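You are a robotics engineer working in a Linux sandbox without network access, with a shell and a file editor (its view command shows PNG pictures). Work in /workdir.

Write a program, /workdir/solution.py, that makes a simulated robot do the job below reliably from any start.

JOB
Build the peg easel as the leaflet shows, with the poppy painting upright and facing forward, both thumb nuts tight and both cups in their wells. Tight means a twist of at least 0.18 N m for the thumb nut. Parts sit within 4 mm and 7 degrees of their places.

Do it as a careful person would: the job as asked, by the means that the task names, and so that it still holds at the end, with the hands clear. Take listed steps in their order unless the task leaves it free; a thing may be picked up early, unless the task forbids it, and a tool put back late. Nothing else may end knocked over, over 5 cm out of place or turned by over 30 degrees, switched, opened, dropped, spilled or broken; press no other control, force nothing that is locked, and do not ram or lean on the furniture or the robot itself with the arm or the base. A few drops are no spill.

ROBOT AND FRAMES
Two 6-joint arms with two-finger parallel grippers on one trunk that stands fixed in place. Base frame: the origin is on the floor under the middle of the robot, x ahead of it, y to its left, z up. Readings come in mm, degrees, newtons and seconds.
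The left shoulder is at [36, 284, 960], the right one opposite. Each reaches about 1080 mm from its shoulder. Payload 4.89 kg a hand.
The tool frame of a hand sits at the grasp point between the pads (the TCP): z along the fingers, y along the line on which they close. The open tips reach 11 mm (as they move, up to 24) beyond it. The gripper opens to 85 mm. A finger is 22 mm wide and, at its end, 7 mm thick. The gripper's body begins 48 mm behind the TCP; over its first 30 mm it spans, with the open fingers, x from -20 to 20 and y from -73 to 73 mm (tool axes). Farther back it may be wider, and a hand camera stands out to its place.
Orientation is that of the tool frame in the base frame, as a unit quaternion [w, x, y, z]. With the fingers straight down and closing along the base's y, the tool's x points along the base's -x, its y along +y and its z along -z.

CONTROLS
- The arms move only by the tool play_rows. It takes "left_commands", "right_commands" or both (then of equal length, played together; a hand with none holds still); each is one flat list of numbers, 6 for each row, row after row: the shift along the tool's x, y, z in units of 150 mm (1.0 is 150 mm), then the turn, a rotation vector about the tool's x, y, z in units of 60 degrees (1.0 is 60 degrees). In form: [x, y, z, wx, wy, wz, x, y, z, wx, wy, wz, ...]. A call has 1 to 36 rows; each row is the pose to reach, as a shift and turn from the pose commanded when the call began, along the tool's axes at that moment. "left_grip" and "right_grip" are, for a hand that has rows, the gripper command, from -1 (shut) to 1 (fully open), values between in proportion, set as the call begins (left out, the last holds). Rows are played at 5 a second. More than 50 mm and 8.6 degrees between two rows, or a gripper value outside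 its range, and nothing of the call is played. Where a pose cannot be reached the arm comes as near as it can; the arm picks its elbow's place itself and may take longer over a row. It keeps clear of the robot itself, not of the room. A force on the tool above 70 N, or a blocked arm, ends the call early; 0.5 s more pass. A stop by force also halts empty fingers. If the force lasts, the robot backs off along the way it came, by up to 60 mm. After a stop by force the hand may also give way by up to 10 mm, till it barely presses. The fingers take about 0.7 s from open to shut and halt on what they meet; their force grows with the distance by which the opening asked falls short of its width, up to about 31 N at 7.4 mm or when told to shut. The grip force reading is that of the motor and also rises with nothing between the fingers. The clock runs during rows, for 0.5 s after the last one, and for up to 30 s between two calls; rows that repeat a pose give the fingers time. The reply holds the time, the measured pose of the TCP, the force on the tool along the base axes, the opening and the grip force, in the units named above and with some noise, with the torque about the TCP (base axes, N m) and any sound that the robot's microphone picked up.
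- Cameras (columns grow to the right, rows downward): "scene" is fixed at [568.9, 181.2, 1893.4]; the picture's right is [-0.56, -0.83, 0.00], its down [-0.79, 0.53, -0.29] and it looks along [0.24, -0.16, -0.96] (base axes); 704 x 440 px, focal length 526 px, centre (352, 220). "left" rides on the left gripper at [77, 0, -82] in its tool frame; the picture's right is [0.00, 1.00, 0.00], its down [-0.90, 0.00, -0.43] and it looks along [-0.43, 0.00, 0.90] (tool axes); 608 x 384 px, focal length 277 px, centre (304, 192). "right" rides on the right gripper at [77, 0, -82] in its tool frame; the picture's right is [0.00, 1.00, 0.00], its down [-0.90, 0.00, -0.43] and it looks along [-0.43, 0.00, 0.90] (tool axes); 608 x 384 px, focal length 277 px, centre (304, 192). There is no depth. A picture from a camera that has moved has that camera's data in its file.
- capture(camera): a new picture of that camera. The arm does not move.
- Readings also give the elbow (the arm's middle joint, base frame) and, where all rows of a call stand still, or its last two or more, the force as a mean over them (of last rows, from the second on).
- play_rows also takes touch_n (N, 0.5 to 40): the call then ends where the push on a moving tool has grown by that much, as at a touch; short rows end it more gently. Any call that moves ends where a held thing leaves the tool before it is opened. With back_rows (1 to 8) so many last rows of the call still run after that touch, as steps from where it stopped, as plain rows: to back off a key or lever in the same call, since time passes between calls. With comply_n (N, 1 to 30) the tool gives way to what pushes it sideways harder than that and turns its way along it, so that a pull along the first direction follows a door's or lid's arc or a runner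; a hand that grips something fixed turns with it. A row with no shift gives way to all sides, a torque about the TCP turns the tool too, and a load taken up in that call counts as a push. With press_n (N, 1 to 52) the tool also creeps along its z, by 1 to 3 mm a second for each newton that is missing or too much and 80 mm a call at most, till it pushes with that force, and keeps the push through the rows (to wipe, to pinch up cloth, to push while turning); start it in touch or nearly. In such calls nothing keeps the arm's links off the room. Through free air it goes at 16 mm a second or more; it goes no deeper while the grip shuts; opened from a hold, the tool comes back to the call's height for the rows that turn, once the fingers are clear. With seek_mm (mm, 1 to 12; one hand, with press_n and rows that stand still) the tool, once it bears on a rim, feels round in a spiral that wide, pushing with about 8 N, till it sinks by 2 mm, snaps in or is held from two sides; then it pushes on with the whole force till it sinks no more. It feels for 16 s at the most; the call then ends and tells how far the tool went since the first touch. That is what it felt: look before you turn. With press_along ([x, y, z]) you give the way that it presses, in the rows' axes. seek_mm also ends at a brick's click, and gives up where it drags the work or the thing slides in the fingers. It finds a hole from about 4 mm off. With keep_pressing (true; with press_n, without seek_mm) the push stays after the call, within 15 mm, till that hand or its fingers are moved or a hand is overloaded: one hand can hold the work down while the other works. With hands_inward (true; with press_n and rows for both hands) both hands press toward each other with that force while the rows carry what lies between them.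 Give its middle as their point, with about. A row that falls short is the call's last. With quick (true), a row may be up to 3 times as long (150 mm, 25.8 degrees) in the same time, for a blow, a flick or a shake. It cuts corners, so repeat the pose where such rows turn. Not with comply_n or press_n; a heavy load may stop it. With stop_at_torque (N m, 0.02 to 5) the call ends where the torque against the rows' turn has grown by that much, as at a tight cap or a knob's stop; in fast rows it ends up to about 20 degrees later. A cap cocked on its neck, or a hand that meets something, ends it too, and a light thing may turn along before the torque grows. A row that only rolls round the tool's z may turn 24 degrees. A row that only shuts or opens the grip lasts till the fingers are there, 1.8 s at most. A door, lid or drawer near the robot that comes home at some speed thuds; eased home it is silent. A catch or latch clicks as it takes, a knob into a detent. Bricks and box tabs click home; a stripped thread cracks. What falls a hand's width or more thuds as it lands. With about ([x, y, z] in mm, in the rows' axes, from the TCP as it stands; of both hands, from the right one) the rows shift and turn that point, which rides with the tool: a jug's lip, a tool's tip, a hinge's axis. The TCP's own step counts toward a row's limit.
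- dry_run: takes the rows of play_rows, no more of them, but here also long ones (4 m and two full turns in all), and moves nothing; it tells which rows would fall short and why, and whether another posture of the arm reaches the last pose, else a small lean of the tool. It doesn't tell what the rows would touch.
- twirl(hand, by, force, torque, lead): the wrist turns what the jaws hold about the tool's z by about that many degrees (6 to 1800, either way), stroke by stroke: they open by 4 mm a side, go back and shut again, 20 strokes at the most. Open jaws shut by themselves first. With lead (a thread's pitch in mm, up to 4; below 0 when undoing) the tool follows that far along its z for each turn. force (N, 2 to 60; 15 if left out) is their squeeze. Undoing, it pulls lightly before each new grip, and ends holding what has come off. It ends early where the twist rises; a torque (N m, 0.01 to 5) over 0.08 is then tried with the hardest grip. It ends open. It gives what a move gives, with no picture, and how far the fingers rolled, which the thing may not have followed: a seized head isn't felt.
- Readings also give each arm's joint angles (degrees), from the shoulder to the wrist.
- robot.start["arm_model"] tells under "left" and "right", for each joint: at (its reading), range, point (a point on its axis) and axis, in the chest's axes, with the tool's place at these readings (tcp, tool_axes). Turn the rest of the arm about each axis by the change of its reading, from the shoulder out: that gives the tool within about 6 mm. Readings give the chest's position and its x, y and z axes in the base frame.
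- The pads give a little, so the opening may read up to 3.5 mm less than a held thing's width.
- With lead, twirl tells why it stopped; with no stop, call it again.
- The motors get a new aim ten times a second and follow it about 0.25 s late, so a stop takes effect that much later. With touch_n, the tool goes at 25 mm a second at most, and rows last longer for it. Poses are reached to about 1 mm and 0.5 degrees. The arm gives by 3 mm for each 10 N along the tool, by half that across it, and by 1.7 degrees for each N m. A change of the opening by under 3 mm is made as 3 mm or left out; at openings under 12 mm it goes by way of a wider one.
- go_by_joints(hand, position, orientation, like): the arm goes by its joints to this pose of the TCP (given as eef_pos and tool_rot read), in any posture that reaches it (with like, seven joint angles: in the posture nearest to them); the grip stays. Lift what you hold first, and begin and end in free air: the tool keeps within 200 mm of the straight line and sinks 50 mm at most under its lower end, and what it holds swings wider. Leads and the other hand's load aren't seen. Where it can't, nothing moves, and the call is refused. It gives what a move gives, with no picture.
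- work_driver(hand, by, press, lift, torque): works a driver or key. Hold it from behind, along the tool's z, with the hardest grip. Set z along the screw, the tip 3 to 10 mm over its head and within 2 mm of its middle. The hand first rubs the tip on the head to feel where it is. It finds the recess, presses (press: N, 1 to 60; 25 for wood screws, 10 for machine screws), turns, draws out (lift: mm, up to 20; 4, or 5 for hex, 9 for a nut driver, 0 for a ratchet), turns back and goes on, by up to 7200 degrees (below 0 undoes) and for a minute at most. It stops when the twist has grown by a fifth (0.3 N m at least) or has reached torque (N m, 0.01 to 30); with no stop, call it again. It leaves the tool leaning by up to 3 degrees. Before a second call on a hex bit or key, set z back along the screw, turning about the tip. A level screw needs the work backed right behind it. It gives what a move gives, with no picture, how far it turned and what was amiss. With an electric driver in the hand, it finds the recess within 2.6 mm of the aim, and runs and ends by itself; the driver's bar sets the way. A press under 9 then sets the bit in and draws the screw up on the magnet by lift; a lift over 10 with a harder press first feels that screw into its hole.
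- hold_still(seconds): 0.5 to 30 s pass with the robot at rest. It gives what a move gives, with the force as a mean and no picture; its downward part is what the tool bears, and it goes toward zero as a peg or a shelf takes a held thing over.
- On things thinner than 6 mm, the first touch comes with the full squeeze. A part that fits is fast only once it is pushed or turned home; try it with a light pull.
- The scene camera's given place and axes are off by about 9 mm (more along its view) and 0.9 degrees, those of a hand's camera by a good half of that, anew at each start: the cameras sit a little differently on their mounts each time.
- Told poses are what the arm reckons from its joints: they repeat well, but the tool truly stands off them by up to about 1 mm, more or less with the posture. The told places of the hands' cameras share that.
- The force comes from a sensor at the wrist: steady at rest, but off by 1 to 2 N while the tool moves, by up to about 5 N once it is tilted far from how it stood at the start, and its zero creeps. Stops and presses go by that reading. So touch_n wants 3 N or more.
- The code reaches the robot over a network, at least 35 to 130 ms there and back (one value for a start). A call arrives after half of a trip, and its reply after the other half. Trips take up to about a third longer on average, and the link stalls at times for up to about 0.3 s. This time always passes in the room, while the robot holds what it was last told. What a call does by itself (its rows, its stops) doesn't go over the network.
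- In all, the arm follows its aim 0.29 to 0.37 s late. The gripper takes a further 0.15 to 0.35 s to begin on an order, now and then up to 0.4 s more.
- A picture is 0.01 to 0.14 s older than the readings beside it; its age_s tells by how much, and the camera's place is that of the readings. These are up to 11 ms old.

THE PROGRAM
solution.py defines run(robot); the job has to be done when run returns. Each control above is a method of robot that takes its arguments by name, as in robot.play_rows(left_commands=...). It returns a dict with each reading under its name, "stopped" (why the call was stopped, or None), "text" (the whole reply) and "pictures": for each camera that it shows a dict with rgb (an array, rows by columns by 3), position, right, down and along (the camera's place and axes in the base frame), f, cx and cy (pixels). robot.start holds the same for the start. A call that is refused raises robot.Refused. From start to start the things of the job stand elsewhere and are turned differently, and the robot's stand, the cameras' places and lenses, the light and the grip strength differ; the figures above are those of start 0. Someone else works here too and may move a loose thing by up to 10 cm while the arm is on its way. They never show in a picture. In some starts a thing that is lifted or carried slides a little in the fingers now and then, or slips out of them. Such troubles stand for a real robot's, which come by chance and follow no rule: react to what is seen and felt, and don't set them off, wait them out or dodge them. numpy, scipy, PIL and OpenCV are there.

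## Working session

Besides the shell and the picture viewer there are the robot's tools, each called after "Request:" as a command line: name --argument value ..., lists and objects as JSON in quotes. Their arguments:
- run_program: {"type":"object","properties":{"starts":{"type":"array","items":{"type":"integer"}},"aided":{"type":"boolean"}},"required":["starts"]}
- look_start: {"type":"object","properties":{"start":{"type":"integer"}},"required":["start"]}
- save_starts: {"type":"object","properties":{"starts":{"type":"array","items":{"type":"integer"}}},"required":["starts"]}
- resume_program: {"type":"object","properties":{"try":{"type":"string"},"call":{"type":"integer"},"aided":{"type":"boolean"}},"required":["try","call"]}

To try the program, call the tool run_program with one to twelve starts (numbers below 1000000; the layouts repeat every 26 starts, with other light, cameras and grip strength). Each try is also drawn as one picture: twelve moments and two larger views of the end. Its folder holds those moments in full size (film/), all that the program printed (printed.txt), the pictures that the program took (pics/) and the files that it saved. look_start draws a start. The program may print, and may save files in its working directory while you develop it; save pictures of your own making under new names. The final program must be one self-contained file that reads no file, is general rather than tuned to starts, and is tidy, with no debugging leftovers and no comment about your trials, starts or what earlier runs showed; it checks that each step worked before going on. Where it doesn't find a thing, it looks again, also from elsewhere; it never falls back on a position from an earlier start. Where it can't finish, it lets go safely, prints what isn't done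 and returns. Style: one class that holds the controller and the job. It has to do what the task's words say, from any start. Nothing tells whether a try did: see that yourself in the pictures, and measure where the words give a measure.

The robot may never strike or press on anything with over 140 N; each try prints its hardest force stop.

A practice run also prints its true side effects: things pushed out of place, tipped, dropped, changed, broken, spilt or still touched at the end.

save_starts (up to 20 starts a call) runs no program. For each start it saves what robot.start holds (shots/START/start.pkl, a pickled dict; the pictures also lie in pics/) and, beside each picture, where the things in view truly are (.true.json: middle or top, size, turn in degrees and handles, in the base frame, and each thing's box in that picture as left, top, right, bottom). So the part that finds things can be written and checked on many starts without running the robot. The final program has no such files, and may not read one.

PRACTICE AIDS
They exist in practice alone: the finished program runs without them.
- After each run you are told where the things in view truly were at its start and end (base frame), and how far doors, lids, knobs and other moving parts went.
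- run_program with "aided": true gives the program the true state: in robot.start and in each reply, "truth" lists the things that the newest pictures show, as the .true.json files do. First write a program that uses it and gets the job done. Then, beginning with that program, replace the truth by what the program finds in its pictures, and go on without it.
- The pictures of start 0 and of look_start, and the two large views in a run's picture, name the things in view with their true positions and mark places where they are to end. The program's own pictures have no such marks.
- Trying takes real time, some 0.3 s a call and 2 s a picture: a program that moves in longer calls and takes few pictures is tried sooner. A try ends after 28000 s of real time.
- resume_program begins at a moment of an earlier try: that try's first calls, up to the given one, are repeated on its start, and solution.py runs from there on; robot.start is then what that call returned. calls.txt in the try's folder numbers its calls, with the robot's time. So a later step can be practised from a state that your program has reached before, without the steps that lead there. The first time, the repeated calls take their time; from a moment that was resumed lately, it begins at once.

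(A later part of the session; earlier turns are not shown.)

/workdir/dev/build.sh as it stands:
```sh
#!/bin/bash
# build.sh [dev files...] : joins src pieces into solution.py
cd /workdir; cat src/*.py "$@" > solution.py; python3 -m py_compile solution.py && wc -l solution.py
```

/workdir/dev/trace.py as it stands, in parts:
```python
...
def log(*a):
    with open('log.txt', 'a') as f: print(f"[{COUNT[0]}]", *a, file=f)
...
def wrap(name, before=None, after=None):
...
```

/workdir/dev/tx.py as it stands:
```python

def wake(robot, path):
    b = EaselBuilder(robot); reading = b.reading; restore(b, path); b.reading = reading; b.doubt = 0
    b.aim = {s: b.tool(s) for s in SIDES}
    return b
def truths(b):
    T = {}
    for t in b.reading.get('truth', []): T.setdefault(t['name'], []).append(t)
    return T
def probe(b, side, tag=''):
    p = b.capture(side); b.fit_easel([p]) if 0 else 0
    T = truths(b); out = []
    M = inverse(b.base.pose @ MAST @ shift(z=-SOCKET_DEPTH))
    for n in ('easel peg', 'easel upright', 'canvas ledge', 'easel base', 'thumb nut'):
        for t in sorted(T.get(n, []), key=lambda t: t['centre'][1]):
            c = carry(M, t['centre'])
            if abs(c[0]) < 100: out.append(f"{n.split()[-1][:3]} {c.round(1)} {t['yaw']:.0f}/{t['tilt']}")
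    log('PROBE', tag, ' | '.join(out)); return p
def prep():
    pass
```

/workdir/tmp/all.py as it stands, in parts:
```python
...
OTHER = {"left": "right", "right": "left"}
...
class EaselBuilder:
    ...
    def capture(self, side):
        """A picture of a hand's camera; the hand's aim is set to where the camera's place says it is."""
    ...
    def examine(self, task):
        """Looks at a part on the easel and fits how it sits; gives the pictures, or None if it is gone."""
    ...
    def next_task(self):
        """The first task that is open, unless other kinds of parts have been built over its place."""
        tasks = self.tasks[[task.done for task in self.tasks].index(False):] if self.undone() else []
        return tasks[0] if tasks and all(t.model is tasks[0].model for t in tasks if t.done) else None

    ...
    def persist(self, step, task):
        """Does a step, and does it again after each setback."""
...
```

```bash
cd /workdir && ls runs/041_start59/c0[7-9]* runs/040_start52/c0[6-8]*; grep -n "hands\|EXAMINED nut" runs/041_start59/log.txt runs/040_start52/log.txt | cut -c1-150; cat > dev/t1.py <<'E'

def peek(b, r, side, *a, **k):
    if len(a) > 1 and a[1] < 30 or k: b.capture(OTHER[side])
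wrap('stroke', after=peek)
wrap('run_down', after=lambda b, r, side, h: (log('run down'), b.capture(OTHER[side])), before=lambda b, side, h: (log('run down begins'), b.capture(OTHER[side])))
def run(robot):
    b = wake(robot, CHECK)
    task = b.next_task()
    b.persist(b.do, task)
    for task in b.tasks[2:4]: b.examine(task)
CHECK = '/workdir/runs/041_start59/c0796_install.pkl'
E
```

```text
runs/040_start52/c0612_install.pkl
runs/040_start52/c0630_recover.pkl
runs/040_start52/c0666_install.pkl
runs/040_start52/c0708_install.pkl
runs/040_start52/c0825_install.pkl
runs/041_start59/c0744_install.pkl
runs/041_start59/c0763_recover.pkl
runs/041_start59/c0801_install.pkl
runs/041_start59/c0913_install.pkl
runs/041_start59/c0983_install.pkl
runs/041_start59/log.txt:367:[702] EXAMINED nut like 0.86 height 6.4 miss [0.5] lean 2.8 not home
runs/041_start59/log.txt:370:[702]   hands left -1 1.5 [ 0.87  0.   -0.48] [-0.48  0.   -0.87]
runs/041_start59/log.txt:403:[744] EXAMINED nut like 0.75 height 0.8 miss [1.3] lean 2.2 HOME
runs/041_start59/log.txt:479:[870] EXAMINED nut like 0.77 height 6.2 miss [0.9] lean 2.4 not home
runs/041_start59/log.txt:482:[870]   hands left -1 0.6 [ 0.87  0.   -0.48] [0.48 0.   0.87]
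runs/041_start59/log.txt:515:[913] EXAMINED nut like 0.86 height -0.5 miss [0.9] lean 0.3 HOME
runs/040_start52/log.txt:369:[782] EXAMINED nut like 0.8 height 6.6 miss [0.3] lean 0.4 not home
runs/040_start52/log.txt:372:[782]   hands right 1 0.3 [-0.87  0.   -0.48] [-0.48  0.    0.87]
runs/040_start52/log.txt:405:[825] EXAMINED nut like 0.77 height -0.1 miss [1.2] lean 1.6 HOME
runs/040_start52/log.txt:442:[873] EXAMINED nut like 0.64 height 6.1 miss [1.3] lean 3.7 not home
runs/040_start52/log.txt:445:[873]   hands left -1 0.4 [ 0.87  0.   -0.48] [-0.48  0.   -0.87]
runs/040_start52/log.txt:478:[917] EXAMINED nut like 0.8 height -0.8 miss [1.7] lean 2.7 HOME
```

```bash
cd /workdir && sed -i 's/c0796_install/c0801_install/' dev/t1.py && dev/build.sh dev/trace.py dev/tx.py dev/t1.py
```

```text
2553 solution.py
```

Request:
resume_program --try "041_start59" --call 801 --aided true

```text
start 59: the program ran to its end; ended at 1984 s after 146 calls; force stops 0; side effects: none; picture: runs/048_start59/film.png
truly, at the start (base frame, mm): easel base middle [861.0, 71.0, 770.0], turned -95.0 degrees; easel upright middle [863.0, 305.0, 754.0], turned -90.0 degrees; easel peg middle [737.0, 428.0, 754.0], turned -151.0 degrees; dipper cup middle [766.0, 382.0, 761.0], turned 77.0 degrees; easel upright middle [863.0, 249.0, 754.0], turned -90.0 degrees; easel peg middle [940.0, 481.0, 762.0], turned 79.0 degrees; dipper cup middle [794.0, -187.0, 761.0], turned -126.0 degrees; canvas ledge middle [868.0, -109.0, 760.0], turned 0.0 degrees; poppy field painting middle [866.0, -293.0, 811.0], turned 180.0 degrees; top canvas holder middle [912.0, -199.0, 757.0], turned 0.0 degrees; head rail middle [900.0, 365.0, 754.0], turned 0.0 degrees; thumb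 nut middle [735.0, 480.0, 751.0], turned 173.0 degrees; thumb nut middle [841.0, 412.0, 753.0], turned -47.0 degrees; upright parts board middle [860.0, 345.0, 758.0], turned -90.0 degrees
truly, at the end (base frame, mm): easel base middle [799.0, 91.0, 770.0], turned 98.0 degrees; easel upright middle [756.0, 145.0, 892.0], turned 98.0 degrees; easel peg middle [793.0, 30.0, 815.0], turned 94.0 degrees; dipper cup middle [766.0, 382.0, 761.0], turned 76.0 degrees; easel upright middle [773.0, 26.0, 892.0], turned 97.0 degrees; easel peg middle [778.0, 148.0, 816.0], turned 105.0 degrees; dipper cup middle [794.0, -187.0, 761.0], turned -126.0 degrees; canvas ledge middle [786.0, 89.0, 838.0], turned 98.0 degrees; poppy field painting middle [778.0, 89.0, 908.0], turned 98.0 degrees; top canvas holder middle [759.0, 84.0, 973.0], turned 98.0 degrees; head rail middle [740.0, 82.0, 1002.0], turned -82.0 degrees; thumb nut middle [730.0, 141.0, 1017.0], turned -73.0 degrees; thumb nut middle [747.0, 23.0, 1017.0], turned 132.0 degrees; upright parts board middle [860.0, 345.0, 758.0], turned -90.0 degrees; ledge parts board middle [867.0, -197.0, 753.0], turned -90.0 degrees
```

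```bash
cd /workdir && sed -n '/EXAMINED nut/,$p' runs/048_start59/log.txt | grep -v "TRUE\|fit base\|back t\|stop_at" | cut -c1-170
```

```text
[883] EXAMINED nut like 0.81 height 6.2 miss [1.3] lean 2.5 not home
[883]   hands left -1 -0.3 nut [ 0.87  0.   -0.48] [0.48 0.   0.87] grip [-0. -0. -1.] [ 0.37  0.93 -0.  ]
[893]      pegs 1857.4 [[-59.1, -3.2, 56.2], [61.0, -4.0, 55.9]]
[894]      pegs 1857.4 [[-59.1, -3.2, 56.2], [61.0, -4.0, 55.9]]
[896]     r  {'touch_n': 6} pos [802.7 -15.3 838.8] F [-3.1  1.8 -1.5] T [ 0.02 -0.25 -0.33] gap 68.4  
[897]     r  {'right_grip': -1.0} pos [802.4 -15.3 838.7] F [-2.9 -1.2 -1.8] T [ 0.09 -0.24 -0.33] gap 53.9  
[900]     l  {'touch_n': 6} pos [ 722.7  138.6 1043.7] F [ 0.7 -0.3  0.4] T [0.07 0.07 0.02] gap 34.3  
[900] run down begins
[901]      pegs 1867.5 [[-59.8, -4.4, 56.5], [60.4, -4.1, 55.4]]
[903]      stroke t 1875.0 j -167.1 Tz -0.018 other F [-4.7  0.3 -3.8]
[904]      pegs 1875.0 [[-59.8, -4.2, 55.5], [60.4, -4.1, 55.4]]
[906]      stroke t 1883.8 j -167.0 Tz -0.003 other F [-4.7  0.7 -3.4]
[907]      pegs 1883.8 [[-59.8, -4.2, 55.5], [60.4, -4.1, 55.4]]
[909]      stroke t 1892.6 j -166.9 Tz -0.023 other F [-4.5  1.  -3.3]
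[910]      pegs 1892.6 [[-59.8, -4.2, 55.5], [60.3, -5.3, 56.2]]
[912]      stroke t 1902.2 j -167.0 Tz -0.022 other F [-4.6  1.  -3.4]
[913]      pegs 1902.2 [[-59.8, -4.2, 55.5], [60.3, -5.3, 56.2]]
[915]      stroke t 1911.1 j -167.1 Tz -0.021 other F [-4.7  1.  -3.9]
[916]      pegs 1911.1 [[-59.8, -4.2, 55.5], [60.3, -5.3, 56.2]]
[918]      stroke t 1919.5 j -166.9 Tz -0.027 other F [-4.4  1.1 -3.1]
[919]      pegs 1919.5 [[-59.8, -4.2, 55.5], [60.3, -5.3, 56.2]]
[921]      stroke t 1926.7 j -5.9 Tz 0.182 other F [-4.7  1.4 -2.3]
[922]      pegs 1926.7 [[-58.8, -4.3, 55.5], [59.1, -6.1, 56.0]]
[923]     l twirl {'hand': 'left', 'by': 360, 'force': 15, 'torque': 0.27, 'lead': 0.0} pos [ 724.5  140.  1038.3] F [ 1.  -0.4  0.3] T [0.08 0.12 0.02] gap 38.5 the twis
[923] run down
[924]      pegs 1939.2 [[-58.8, -4.3, 55.5], [59.1, -6.1, 56.0]]
[928]   tightened True t 1946.2
[931]      pegs 1949.9 [[-58.8, -4.3, 55.5], [60.1, -6.2, 56.0]]
[934]      pegs 1955.9 [[-58.8, -4.3, 55.5], [60.1, -6.2, 56.0]]
[934] EXAMINED nut like 0.86 height -0.1 miss [1.2] lean 1.6 HOME
[937]      pegs 1962.4 [[-58.9, -3.4, 55.7], [60.0, -5.6, 56.2]]
[940]      pegs 1968.0 [[-58.9, -3.4, 55.7], [60.0, -5.6, 56.2]]
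[940] EXAMINED peg like 0.58 height 2.1 miss [2.3] lean 7.1 not home
[944]      pegs 1977.8 [[-58.7, -3.6, 55.4], [60.2, -5.8, 55.9]]
[947]      pegs 1983.5 [[-58.7, -3.6, 55.4], [60.2, -5.8, 55.9]]
[947] EXAMINED peg like 0.54 height 0.4 miss [0.3] lean 1.7 HOME
```

```bash
cd /workdir && ls src dev && wc -l src/*.py && cat src/77_nut.py
```

```text
dev:
build.sh
drop.py
drops.py
explore_base.py
fake.py
fake1.sh
fakeall.sh
fakeshow.sh
lib.py
measure.py
mont.py
ortho.py
pegs.sh
reach.py
show.py
sub.py
sum.sh
t1.py
t2.py
t_survey.py
trace.py
truth.py
tx.py

src:
10_head.py
20_arm.py
30_see.py
40_find.py
50_look.py
60_plan.py
70_hand.py
75_mount.py
77_nut.py
80_job.py
   434 src/10_head.py
   361 src/20_arm.py
   228 src/30_see.py
   241 src/40_find.py
   179 src/50_look.py
   176 src/60_plan.py
   181 src/70_hand.py
   289 src/75_mount.py
   116 src/77_nut.py
   163 src/80_job.py
  2368 total

    # ------------------------------------------------------------ work with both hands

    def ledge_pose(self):
        return self.base.pose @ self.seat_of(next(task for task in self.tasks if task.model is LEDGE), EYE)

    def choose_hands(self, task, options, gap, spots, rolls):
        """The best option (side, grip, cost) for a hand at a mounted part, with the other one's grasp on the ledge."""
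        plans = []
        for side, grip, cost in options:
            tool = self.approach(task, EYE, grip, 0)
            cost += self.strain(side, [tool @ shift(z=-back) for back in (6, 25, 55)], gap, [task.part], 2)
            bodies = [self.body(side, tool @ turn("z", roll) @ shift(z=-back), gap) for roll in rolls for back in (0, 55)]
            for spot, tilt in product(spots, (45, 53, 61)) if cost < np.inf else ():
                for grasp in pinch([spot, 0, 5], tilt * np.sign(spot), 54):
                    path = [self.ledge_pose() @ grasp.pose @ shift(z=-back) for back in (0, 30, 60)]
                    room = min(self.between(body, self.other_arm(side, pose)) for body in bodies for pose in path[::2])
                    if room > 12:
                        strain = self.strain(OTHER[side], path, LEDGE_OPENING, self.all_of(LEDGE)) + 40 / room
                        plans.append(Record(cost=cost + strain - tilt / 30, side=side, grip=grip, gap=gap,
                                            end=np.sign(spot), grasp=grasp))
        plan = min((plan for plan in plans if plan.cost < np.inf), key=lambda plan: plan.cost, default=None)
        if plan is None:
            raise Setback(f"the hands cannot reach the {task.model.name} and the ledge at once")
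        return plan

    def reach_in(self, side, goal):
        self.line(side, goal @ shift(z=-22))
        if self.line(side, goal, step=5, touch_n=6) and apart(self.tool(side), goal)[0] > 2.5:
            raise Setback("the fingers met something at the easel")

    @contextmanager
    def hands_at(self, task, plan, pictures, height):
        """Sets open fingers round a part, height mm short of its seat, while the other hand holds the ledge.

        That keeps the light easel from sliding along, and takes the weight off the pegs.
        """
        side, helper = plan.side, OTHER[plan.side]
        waiting = self.ledge_pose() @ plan.grasp.pose @ shift(z=-60)
        self.park_other(helper)
        self.travel(helper, waiting, gap=LEDGE_OPENING)
        self.travel(side, self.approach(task, EYE, plan.grip, 0) @ shift(z=-55), gap=max(plan.gap, NUT_OPENING))
        if apart(self.aim[helper], waiting)[0] > 5:
            raise Setback("the arms block each other")
        latest = [self.capture(side), self.capture(helper)]
        self.fit_easel(latest + pictures, task.part)
        self.check_easel(latest)
        hold, pivot = self.ledge_pose() @ plan.grasp.pose, self.ledge_pose() @ shift(95 * plan.end, 0, 10)
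        try:
            self.set_gap(side, plan.gap)
            self.reach_in(helper, hold)
            self.set_gap(helper, 0)
            if abs(self.gap(helper) - 53) > 5:
                raise Setback("the fingers missed the ledge")
            self.play(helper, [pivot @ shift(z=2) @ turn("y", 1.2 * plan.end) @ inverse(pivot) @ hold] * 3)
            self.reach_in(side, self.approach(task, EYE, plan.grip, height))
            yield
            task.part.seat = self.seat_of(task, task.twin)
        finally:
            self.draw_back(side, plan.gap)
            if self.gap(helper) < LEDGE_OPENING - 5:
                self.play(helper, [hold] * 3)
            self.draw_back(helper, LEDGE_OPENING)

    def pull_home(self, task, pictures):
        """Draws a peg under the ledge into its hole, by the end that stands out behind the upright."""
        options = []
        for side, tilt, roll in product(SIDES, (22, 28, 34), (90, -90)):
            corner = shift(0, 6.1 - 8 * np.tan(np.radians(tilt)), -UPRIGHT_DEPTH) @ turn("x", tilt)
            options.append((side, inverse(corner @ shift(0, -11, -tip(PEG_OPENING)) @ turn("z", roll)), tilt / 6))
        plan, way = self.choose_hands(task, options, PEG_OPENING, [95 * task.hosts[0]], [0]), self.way(task)
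        with self.hands_at(task, plan, pictures, -2):
            self.line(plan.side, shift(*-6 * way) @ self.aim[plan.side], step=0.7, touch_n=3)
            self.set_gap(plan.side, 0)
            if self.gap(plan.side) > 1:
                self.line(plan.side, shift(*11 * way) @ self.aim[plan.side], step=1, touch_n=8)

    def wrist_roll(self, side, pose):
        """The last joint's angle at a pose, counted so that turning a nut on lowers it."""
        return SIDES[side] * self.solve_joints(side, pose)[0][5]

    def stroke(self, side, goal, gap, sink=0.0, **options):
        """Sets the fingers and rolls the wrist to the angle goal, sinking by sink mm; tells why it stopped, if so."""
        degrees = self.wrist_roll(side, self.aim[side]) - goal
        shares = np.linspace(0, 1, 1 + int(np.ceil(abs(degrees) / 23.9)))
        rows = np.outer(shares, [0, 0, sink / 150, 0, 0, degrees / 60])
        options.update({side + "_commands": rows.ravel().tolist(), side + "_grip": gap / 42.5 - 1})
        stopped = self.call("play_rows", **options)["stopped"]
        self.aim[side] = self.tool(side) if stopped else self.aim[side] @ shift(z=sink) @ turn("z", degrees)
        return stopped

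    def run_down(self, side, height):
        """Turns a nut that is height mm short of its seat till the twist rises twice in a row; tells whether it did."""
        stops, rolled = 0, 0.0
        while not stops and rolled < 360 * (THREAD_LENGTH + 2) / THREAD_PITCH:
            sink = min(2 * STROKE / 360 * THREAD_PITCH, height)
            self.stroke(side, STROKE, NUT_OPENING)
            stops = int(bool(self.stroke(side, -STROKE, 21, sink, stop_at_torque=0.12)))
            height, rolled = height - sink, rolled + 2 * STROKE
        for _ in range(4):
            reply = self.call("twirl", hand=side, by=360, force=15, torque=NUT_TORQUE, lead=THREAD_PITCH * (height > 1))
            self.aim[side], rolled = self.tool(side), reply["fingers rolled"]
            height -= rolled / 360 * THREAD_PITCH
            stops = stops + 1 if "twist" in (reply["stopped"] or "") and (rolled < 45 or not stops) else 0
            if stops == 2:
                return True
        return False

    def tighten(self, task, pictures):
        """Tightens a nut that sits on its stud."""
        height = float(np.clip(self.offsets(task, self.where(task.part))[0], 0, THREAD_LENGTH))
        tool = self.approach(task, EYE, inverse(NUT_GRASP), 0)
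        options = [(side, inverse(turn("z", -self.wrist_roll(side, tool)) @ NUT_GRASP), 0) for side in SIDES]
        plan = self.choose_hands(task, options, NUT_OPENING, (87, -87), range(0, 360, 45))
        with self.hands_at(task, plan, pictures, height):
            task.fast = self.run_down(plan.side, height)
```

```bash
cd /workdir && cat src/75_mount.py
```

```text
    # ------------------------------------------------------------ mounting

    def fit_easel(self, pictures, part=None):
        """Fits the base, its uprights and a held or just mounted part to pictures; the first one sets the frame."""
        base = self.base
        base.pose = frame(np.r_[base.pose[:2, 3], self.table.height], UP, base.pose[:3, 1] * [1, 1, 0])
        unknowns = [self.freedom(base, [3, 3, 0.7, 0.2, 0.2, 1.5]), *self.drifts(pictures)]
        for upright in self.all_of(UPRIGHT):
            if upright.seat is not None and upright is not part:
                upright.seat = upright.meant
                unknowns.append(self.freedom(upright, [0.1, 0.1, 0.4, 0.3, 0.4, 0.3],
                                             upright.seat @ shift(z=SOCKET_DEPTH / 2)))
        if part:
            is_held = part.seat is None
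            unknowns.append(self.grip_freedom(part, pictures) if is_held else self.freedom(part, [1, 1, 3, 1, 1, 1]))
        self.fit(pictures, unknowns, (5, 3, 2, 1.5, 1.2))

    def check_easel(self, pictures):
        share, points = self.agreement(pictures, self.base)
        if points > 40 and share < 0.55:
            raise Setback("the easel is not where it was")

    def observe(self, side, earlier=(), afresh=True):
        """Looks with both hands at the easel and at the part in the hand of side."""
        self.check_hold(side)
        thing = self.held[side]
        pictures = [self.capture(side), self.capture(OTHER[side])]
        if self.in_sight(pictures[1], self.cloud(thing), thing).mean() < 0.05:
            pictures.pop()
        pictures += earlier
        if afresh:
            self.fit_easel(pictures)
            if self.agreement(pictures, self.base)[0] < 0.55:
                self.fit(pictures, [self.freedom(self.base, [8, 8, 0.1, 0.1, 0.1, 4])], (4, 3, 2), slack=14)
            self.fit_grip(side, pictures[:1] if thing.model is CUP else pictures)
        self.fit_easel(pictures, thing)
        self.check_easel(pictures)
        return pictures

    def watch(self, side, task, earlier=()):
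        """Brings the free hand's camera to where it sees a held part meet its place; tells whether it could."""
        thing, other = self.held[side], OTHER[side]
        height = min(task.tight + 4, self.height_left(side, task))
        coming = [self.approach(task, task.twin, thing.grip, h) for h in (height, max(height - 25, 0))]
        points = np.vstack([carry(coming[0] @ thing.grip, ring(15, 8)[0] + mouth - depth * UP)
                            for mouth in task.mouths for depth in task.depths])
        eyes = [carry(self.aim[side], LENS[:3, 3])] + [picture.told[:3, 3] for picture in earlier]
        thing.pose = coming[0] @ thing.grip
        pose = self.vantage(other, points, 160 + 30 * len(task.mouths), task.slants, eyes, coming=coming)
        thing.pose = self.aim[side] @ thing.grip
        if pose is not None:
            self.travel(other, pose, gap=85)
        return pose is not None

    def way(self, task):
        return self.base.pose[:3, :3] @ task.way

    def offsets(self, task, pose):
        """How far a part at pose is from its seat along its way, and how its mouths stand off that way."""
        off = carry(pose, task.mouths) - carry(self.base.pose @ self.seat_of(task, task.twin), task.mouths)
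        heights = -off @ self.way(task)
        return heights.mean(), off + np.outer(heights, self.way(task))

    def height_left(self, side, task):
        return self.offsets(task, self.aim[side] @ self.held[side].grip)[0]

    def run_up(self, side, task, height):
        """The joints lag a little behind their aims, so a part always arrives the way that it is to go on."""
        poses = [self.approach(task, task.twin, self.held[side].grip, height + h) for h in (8, 8, 6, 4, 2, 0)]
        self.line(side, poses[0], step=10)
        self.play(side, poses)

    def align(self, side, task):
        """Lines a held part up just short of where it fits tightly, by what the cameras show of both."""
        thing = self.held[side]
        self.watch(side, task)
        earlier = self.observe(side)[1:]
        for attempt in range(1, 6):
            self.run_up(side, task, task.tight + 4)
            if attempt == 1 and not self.watch(side, task, earlier):
                earlier = []
            self.observe(side, earlier, afresh=attempt == 1)
            misses = self.offsets(task, thing.pose)[1]
            miss = max(length(misses.mean(0)), 0.5 * length(misses).max())
            turned = apart(self.base.pose @ self.seat_of(task, task.twin), thing.pose)[1]
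            if miss < task.play + 0.1 * attempt and turned < 0.7 + 0.1 * attempt:
                break

    def advance(self, side, task, height, force, step=3):
        """Moves a held part on along its way till it is height mm short of its seat or meets this force."""
        thing, free = self.held[side], self.force(side)
        aside = self.offsets(task, self.aim[side] @ thing.grip)[1].mean(0)
        goal = shift(*aside) @ self.approach(task, task.twin, thing.grip, height)
        if not self.line(side, goal, step=step, touch_n=force):
            self.ease(side, free)
        self.check_hold(side)

    def press(self, side, task, force, **options):
        along, free = self.aim[side][:3, :3].T @ self.way(task), self.force(side)
        self.play(side, [self.aim[side]] * 4, press_n=force, press_along=along.tolist(), **options)
        self.ease(side, free)
        self.check_hold(side)

    def withdraw(self, side, task):
        """Draws a held part off the easel, the way it came."""
        height, misses = self.offsets(task, self.aim[side] @ self.held[side].grip)
        if height < task.entry + 12 and length(misses).max() < 30:
            self.line(side, shift(*self.way(task) * (height - task.entry - 14)) @ self.aim[side], step=6)

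    def dab(self, side, task):
        """Tries a small part on its place with light touches, ever farther round its aim; tells whether it went in."""
        thing = self.held[side]
        bottom = self.stop_short(task, thing.grip, thing.width) - 3
        across = frame(np.zeros(3), self.way(task), [0, 1, 0])
        for k in range(20):
            aside = shift(*carry(across @ turn("z", 137.5 * k), [0.45 * np.sqrt(k), 0, 0]))
            self.play(side, [aside @ self.approach(task, task.twin, thing.grip, task.tight + h) for h in (8, 8, 5, 3)])
            self.line(side, aside @ self.approach(task, task.twin, thing.grip, bottom), step=1.5, touch_n=4)
            self.check_hold(side)
            if self.height_left(side, task) < task.tight - 4:
                return True
        return False

    def enter(self, side, task, feel):
        """Gets a lined-up part past its mouth, pressing or feeling round if it catches; tells whether it is in."""
        if task.model is NUT or task.model is CUP:
            return self.dab(side, task)
        inside = task.tight - 3.5
        self.advance(side, task, inside - 3, 5, step=1.5)
        self.observe(side)
        if self.height_left(side, task) > inside and task.model is not PEG:
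            self.press(side, task, 8, **({"seek_mm": 3} if feel else {}))
            self.observe(side)
        return self.height_left(side, task) < inside

    def slide_home(self, side, task):
        """Moves a part that is past its mouth on to its seat."""
        thing = self.held[side]
        short = self.stop_short(task, thing.grip, thing.width)
        for attempt in range(4 * (self.height_left(side, task) > short + 1.5)):
            if task.model is PEG:
                self.advance(side, task, short or -1, 4)
                self.observe(side)
            else:
                self.advance(side, task, short - 3, 6 + 5 * attempt)
            if self.height_left(side, task) < short + 2:
                return
            if task.model is not PEG:
                self.press(side, task, 9 + 4 * attempt, comply_n=2)
                self.observe(side)
                if self.height_left(side, task) < short + 2:
                    return

    def release(self, side, task, height):
        """Books the part in a hand as mounted, height mm short of its seat."""
        thing, self.held[side] = self.held[side], None
        thing.meant, thing.seat = task.seat @ task.twin, self.seat_of(task, task.twin, height)
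        task.part = thing

    def bring(self, task):
        """Fetches a part, unless a hand holds it already, and carries it to its place; gives the hand."""
        side = next((s for s in SIDES if self.held[s]), None) or self.fetch(task)
        thing = self.held[side]
        for brush in (0, 1.5):
            cost, twin = self.seat_option(side, thing, task, thing.grip, thing.width, brush)
            if cost < np.inf:
                break
        else:
            raise Setback(f"the {thing.model.name} sits badly in the fingers")
        task.twin = twin
        self.travel(side, self.approach(task, twin, thing.grip, task.entry + 20))
        self.measure_grip(side)
        return side

    def take_hold_again(self, task, pictures):
        """Grasps a part that sits on the easel but is not home; gives the hand."""
        thing, plans = task.part, []
        for side, grasp in product(SIDES, thing.model.grasps):
            grip = inverse(grasp.pose)
            cost, twin = self.seat_option(side, thing, task, grip, grasp.width)
            if cost < np.inf:
                plans.append(Record(cost=cost + grasp.cost + self.stop_short(task, grip, grasp.width), side=side,
                                    twin=twin, grasp=grasp, opening=grasp.width + 10,
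                                    pose=self.where(thing) @ inverse(task.twin) @ twin))
        if not plans:
            raise Setback(f"no grasp can reach the {thing.model.name} on the easel")
        plan = min(plans, key=lambda option: option.cost)
        thing.seat, task.twin = thing.seat @ inverse(task.twin) @ plan.twin, plan.twin
        thing.meant = task.seat @ plan.twin
        self.grasp(thing, plan, pictures)
        task.part = None
        self.watch(plan.side, task)
        self.observe(plan.side)
        return plan.side

    def push_home(self, task):
        """Taps a peg that sits in its hole the rest of the way with the shut fingers; one long push would wedge it."""
        thing = task.part
        height = self.offsets(task, self.where(thing))[0]
        pushes = [pinch([0, 0, PEG_HEAD], tilt, 0)[0] for tilt in (0, 15)] + pinch([-6, 0, PEG_HEAD + 11], 90, 0)
        grips = [inverse(push.pose) for push in pushes]
        plans = [(*self.seat_option(side, thing, task, grip, 0), side, grip) for side in SIDES for grip in grips]
        cost, twin, side, grip = min(plans, key=lambda plan: plan[0] - 4 * plan[3][2, 2] ** 2)
        if cost == np.inf:
            raise Setback("no hand can reach the peg on the easel")
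        before = self.approach(task, twin, grip, task.entry + 15)
        self.travel(side, before, gap=0)
        if not self.line(side, self.approach(task, twin, grip, height + 3), step=5, touch_n=4):
            self.play(side, [self.approach(task, twin, grip, h + back)
                             for h in np.arange(height - 2, -3.5, -2) for back in (0, 0, 0, 4, 4, 4)])
        self.line(side, before, step=12)
        thing.seat = self.seat_of(task, task.twin)

    def fit_seat(self, task, pictures):
        """Fits how a part sits on the easel, trying all heights at which it may have stuck; tells its likeness."""
        thing, tries = task.part, []
        self.fit_easel(pictures, thing)
        for height in [None, 0, 4, 8, 13, task.tight, task.entry]:
            if height is not None:
                thing.seat = self.seat_of(task, task.twin, height)
                self.fit(pictures, [self.freedom(thing, [2, 2, 3, 2, 2, 2])], (4, 3, 2, 1.5), slack=5)
            tries.append((self.likeness(pictures, thing), len(tries), thing.seat))
        likeness, _, thing.seat = max(tries)
        if thing.model.round:
            thing.seat = frame(thing.seat[:3, 3], thing.seat[:3, 2], thing.meant[:3, 1])
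        return likeness

    def examine(self, task):
        """Looks at a part on the easel and fits how it sits; gives the pictures, or None if it is gone."""
        thing, pictures = task.part, []
        pose, start = self.where(thing), thing.seat
        points = carry(pose, thing.model.cloud[::2])
        points = points[self.room_for_eyes(points, thing)]
        slants = LEVEL if task.model is PEG and self.yaw > 0 else (35, 55, 70)
        for side in sorted(SIDES, key=lambda s: -SIDES[s] * (pose[1, 3] - self.base.pose[1, 3] + 1)):
            pictures += self.look_at(side, points, 180 + 0.7 * thing.model.radius, 2, slants, thing)
            if pictures and self.fit_seat(task, pictures) > 0.85 * thing.model.enough:
                if self.agreement(pictures, self.base)[0] > 0.55:
                    return pictures
            thing.seat = start
        return None

    def room_for_eyes(self, points, thing):
        """Which points of a mounted part lie outside the other parts."""
        return np.min([distances(points, self.where(t) @ place, half, is_rod) for t in self.family(self.base)
                       if t is not thing for place, half, is_rod in t.model.solids], axis=0) > 0.5

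    def is_home(self, task):
        thing = task.part
        height, misses = self.offsets(task, self.where(thing))
        in_line = length(misses).max() < (4 if task.hosts else 2.6) and angle(thing.seat[:3, 2], thing.meant[:3, 2]) < 6
        return -4 < height < 2.4 and in_line and (task.fast or task.model is not NUT)

    def install(self, task):
        """Mounts one part and makes sure that it sits."""
        for _ in range(6):
            if task.part:
                pictures = self.examine(task)
                if pictures is None:
                    thing, task.part = task.part, None
                    self.lose(thing)
                    raise Setback(f"the {task.model.name} is not on the easel")
                if self.is_home(task):
                    return
                if task.model is PEG:
                    self.push_home(task)
                    continue
                if task.model is NUT and self.offsets(task, self.where(task.part))[0] < THREAD_LENGTH + 3:
                    self.tighten(task, pictures)
                    continue
                side = self.take_hold_again(task, pictures)
            else:
                side = self.bring(task)
            thing = self.held[side]
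            for attempt in range(4):
                height, misses = self.offsets(task, thing.pose)
                if height < task.tight - 3.5 and length(misses).max() < 2.6:
                    break
                if attempt == 3:
                    raise Setback(f"the {thing.model.name} does not go in")
                self.withdraw(side, task)
                self.align(side, task)
                if self.enter(side, task, feel=attempt > 0):
                    break
            self.slide_home(side, task)
            self.release(side, task, max(self.height_left(side, task), 0))
            self.draw_back(side, thing.width + 10)
        raise Setback(f"the {task.model.name} does not go home")
```

```bash
cd /workdir && cat src/80_job.py
```

```text
    # ------------------------------------------------------------ the job

    def task(self, model, seat, entry, tight=None, play=0.4, mouths=((0, 0, 0),), hosts=(), way=-MAST[:3, 2],
             slants=STEEP):
        """A part's seat on the base and how it gets there.

        The part goes along way; entry and tight tell how far before the seat it first meets the easel and where its
        mouths (points of the part) have to be right within play. hosts are the sides of the uprights that take it.
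        """
        return Record(model=model, seat=seat, entry=entry, tight=tight or entry, play=play, hosts=hosts, way=way,
                      mouths=np.array(mouths, float), slants=slants, depths=(2, 16) if slants is LEVEL else (2,),
                      yaw=-90 if model is UPRIGHT or model is PEG else 90, twin=EYE, part=None, fast=False, done=False)

    def leaflet(self):
        """The tasks in the order of the leaflet."""
        feet, both = MAST @ shift(z=-SOCKET_DEPTH), (-1, 1)

        def pair(y, z):
            return [(-60, y, z), (60, y, z)]

        return ([self.task(UPRIGHT, feet @ shift(-60 * sign), SOCKET_DEPTH) for sign in both]
                + [self.task(PEG, feet @ shift(-60 * sign, -8, 56) @ turn("x", 90), 26, mouths=[(0, 0, -26)],
                             hosts=[-sign], way=MAST[:3, 1]) for sign in both]
                + [self.task(LEDGE, feet @ shift(0, -11, 63.5), 206.5, 176.5, 0.5, pair(11, 0), both, slants=LEVEL),
                   self.task(PAINTING, feet @ shift(0, -17, 83.5), 15, 10, 0.7, pair(0, 0)),
                   self.task(HOLDER, feet @ shift(0, -11, 204.5), 65.5, 26.5, 0.6, pair(11, 9), both, slants=LEVEL),
                   self.task(RAIL, feet @ shift(z=240), 30, 30, 0.6, pair(0, 0), both, slants=LEVEL)]
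                + [self.task(NUT, feet @ shift(60 * sign, 0, 256), 14, hosts=[sign], slants=LEVEL) for sign in both]
                + [self.task(CUP, shift(45 * sign, -78.5, 20), 10, way=-UP) for sign in both])

    def stand(self, task):
        """Where the base is worked on: between the boards, near the table's edge and away from the next long part.

        With its front away from the robot, it is turned a little so that the nearer arm gets round to the wells.
        """
        x = np.clip(EASY_REACH, self.table.near + 118, self.table.near + 148)
        y = np.mean([board.pose[1, 3] for board in self.all_of(BOARD)])
        yaw = task.yaw + 1.5 * np.degrees(np.arctan2(y, x)) * (task.yaw > 0)
        aside = 25 * np.sign(y - self.middle(self.all_of(UPRIGHT if task.yaw < 0 else LEDGE)[0])[1])
        places = []
        for ahead, left in product(np.arange(0, max(FULL_REACH - x, 1), 10), range(-40, 41, 4)):
            pose = shift(x + ahead, y + left, self.table.height) @ turn("z", yaw)
            room = self.room_among(self.base_at(pose), self.family(self.base), 10)
            places.append((2 * ahead + abs(left - aside) - 20 * room, len(places), pose))
        return min(places)[2]

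    def let_go(self, task, keep):
        """Frees the hands, unless keep lets one hold on to its part."""
        for side in SIDES:
            thing, self.aim[side] = self.held[side], self.tool(side)
            if not thing:
                continue
            if thing is self.base:
                flat = frame(np.r_[thing.pose[:2, 3], self.table.height], UP, thing.pose[:3, 1] * [1, 1, 0])
                if self.still_holds(side):
                    self.set_down(side, flat)
                else:
                    self.draw_back(side, thing.width + 12)
                thing.pose = flat
            elif self.still_holds(side):
                self.withdraw(side, task)
                if not keep:
                    self.put_away(side)
            else:
                height, misses = self.offsets(task, thing.pose)
                if height < task.entry + 30 and length(misses).max() < 8:
                    self.release(side, task, 0.0)
                else:
                    self.lose(thing)
                self.draw_back(side, thing.width + 12)

    def recover(self, task, keep):
        """After a setback: frees the hands and looks where things are."""
        self.let_go(task, keep)
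        for side in SIDES:
            if not self.held[side]:
                self.park(side)
        self.inspect(self.base, self.free_hand(self.base))
        while self.lost:
            self.find_again(self.lost[-1])
            self.lost.pop()

    def review(self):
        """Looks the easel over, and takes up again the tasks whose parts are no longer in place."""
        tasks = [task for task in self.tasks if task.done]
        if not tasks:
            return
        points = self.cloud(self.base)[::6]
        pictures = [picture for side in SIDES for picture in self.look_at(side, points, 340, 1, (35, 50))]
        self.fit_easel(pictures)
        for task in tasks:
            thing = task.part
            shown = max((self.in_sight(picture, self.cloud(thing), thing).mean() for picture in pictures), default=0)
            if shown > 0.5 and self.likeness(pictures, thing) < 0.6 * thing.model.enough:
                task.done = bool(self.examine(task)) and self.is_home(task)

    def do(self, task):
        """Sets the base right for a task and mounts its part, unless an earlier task turns out to need doing again."""
        if task.yaw != self.yaw or apart(self.base.pose, self.site)[0] > 35:
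            self.set_base(task)
        if self.next_task() is task:
            self.install(task)
            task.done = True

    def set_base(self, task):
        """Brings the base to its stand, laying aside what is in its way."""
        self.let_go(task, keep=False)
        self.yaw = None
        for _ in range(4):
            self.site = self.stand(task)
            if self.move_base(self.site):
                self.site, self.yaw = self.base.pose, task.yaw
                return self.review()
            self.make_room()
        raise Setback("the base cannot be carried to its place")

    def next_task(self):
        """The first task that is open, unless other kinds of parts have been built over its place."""
        tasks = self.tasks[[task.done for task in self.tasks].index(False):] if self.undone() else []
        return tasks[0] if tasks and all(t.model is tasks[0].model for t in tasks if t.done) else None

    def undone(self):
        return [task.model.name for task in self.tasks if not task.done]

    def persist(self, step, task):
        """Does a step, and does it again after each setback."""
        self.berth = 0
        for attempt in range(8):
            try:
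                self.doubt = min(max(attempt - 1, 0), 3)
                if attempt:
                    self.recover(task, keep=attempt % 2)
                return step(task)
            except TROUBLES as trouble:
                print(f"Setback: {trouble}.")
        raise Setback("too many setbacks")

    def build(self):
        self.take_stock()
        for _ in range(2 * len(self.tasks)):
            task = self.next_task()
            if task is None:
                break
            self.persist(self.do, task)
            if not self.undone():
                self.persist(lambda _: self.review(), task)

    def clear_hands(self):
        self.park_other("left")
        self.park_other("right")

    def run(self):
        for step in (self.build, lambda: self.let_go(self.next_task(), keep=False), self.clear_hands):
            try:
                step()
            except TROUBLES as trouble:
                print(f"Cannot go on: {trouble}.")
        print("Not done: " + ", ".join(self.undone()) if self.undone() else "The easel is built.")


def run(robot):
    EaselBuilder(robot).run()
```

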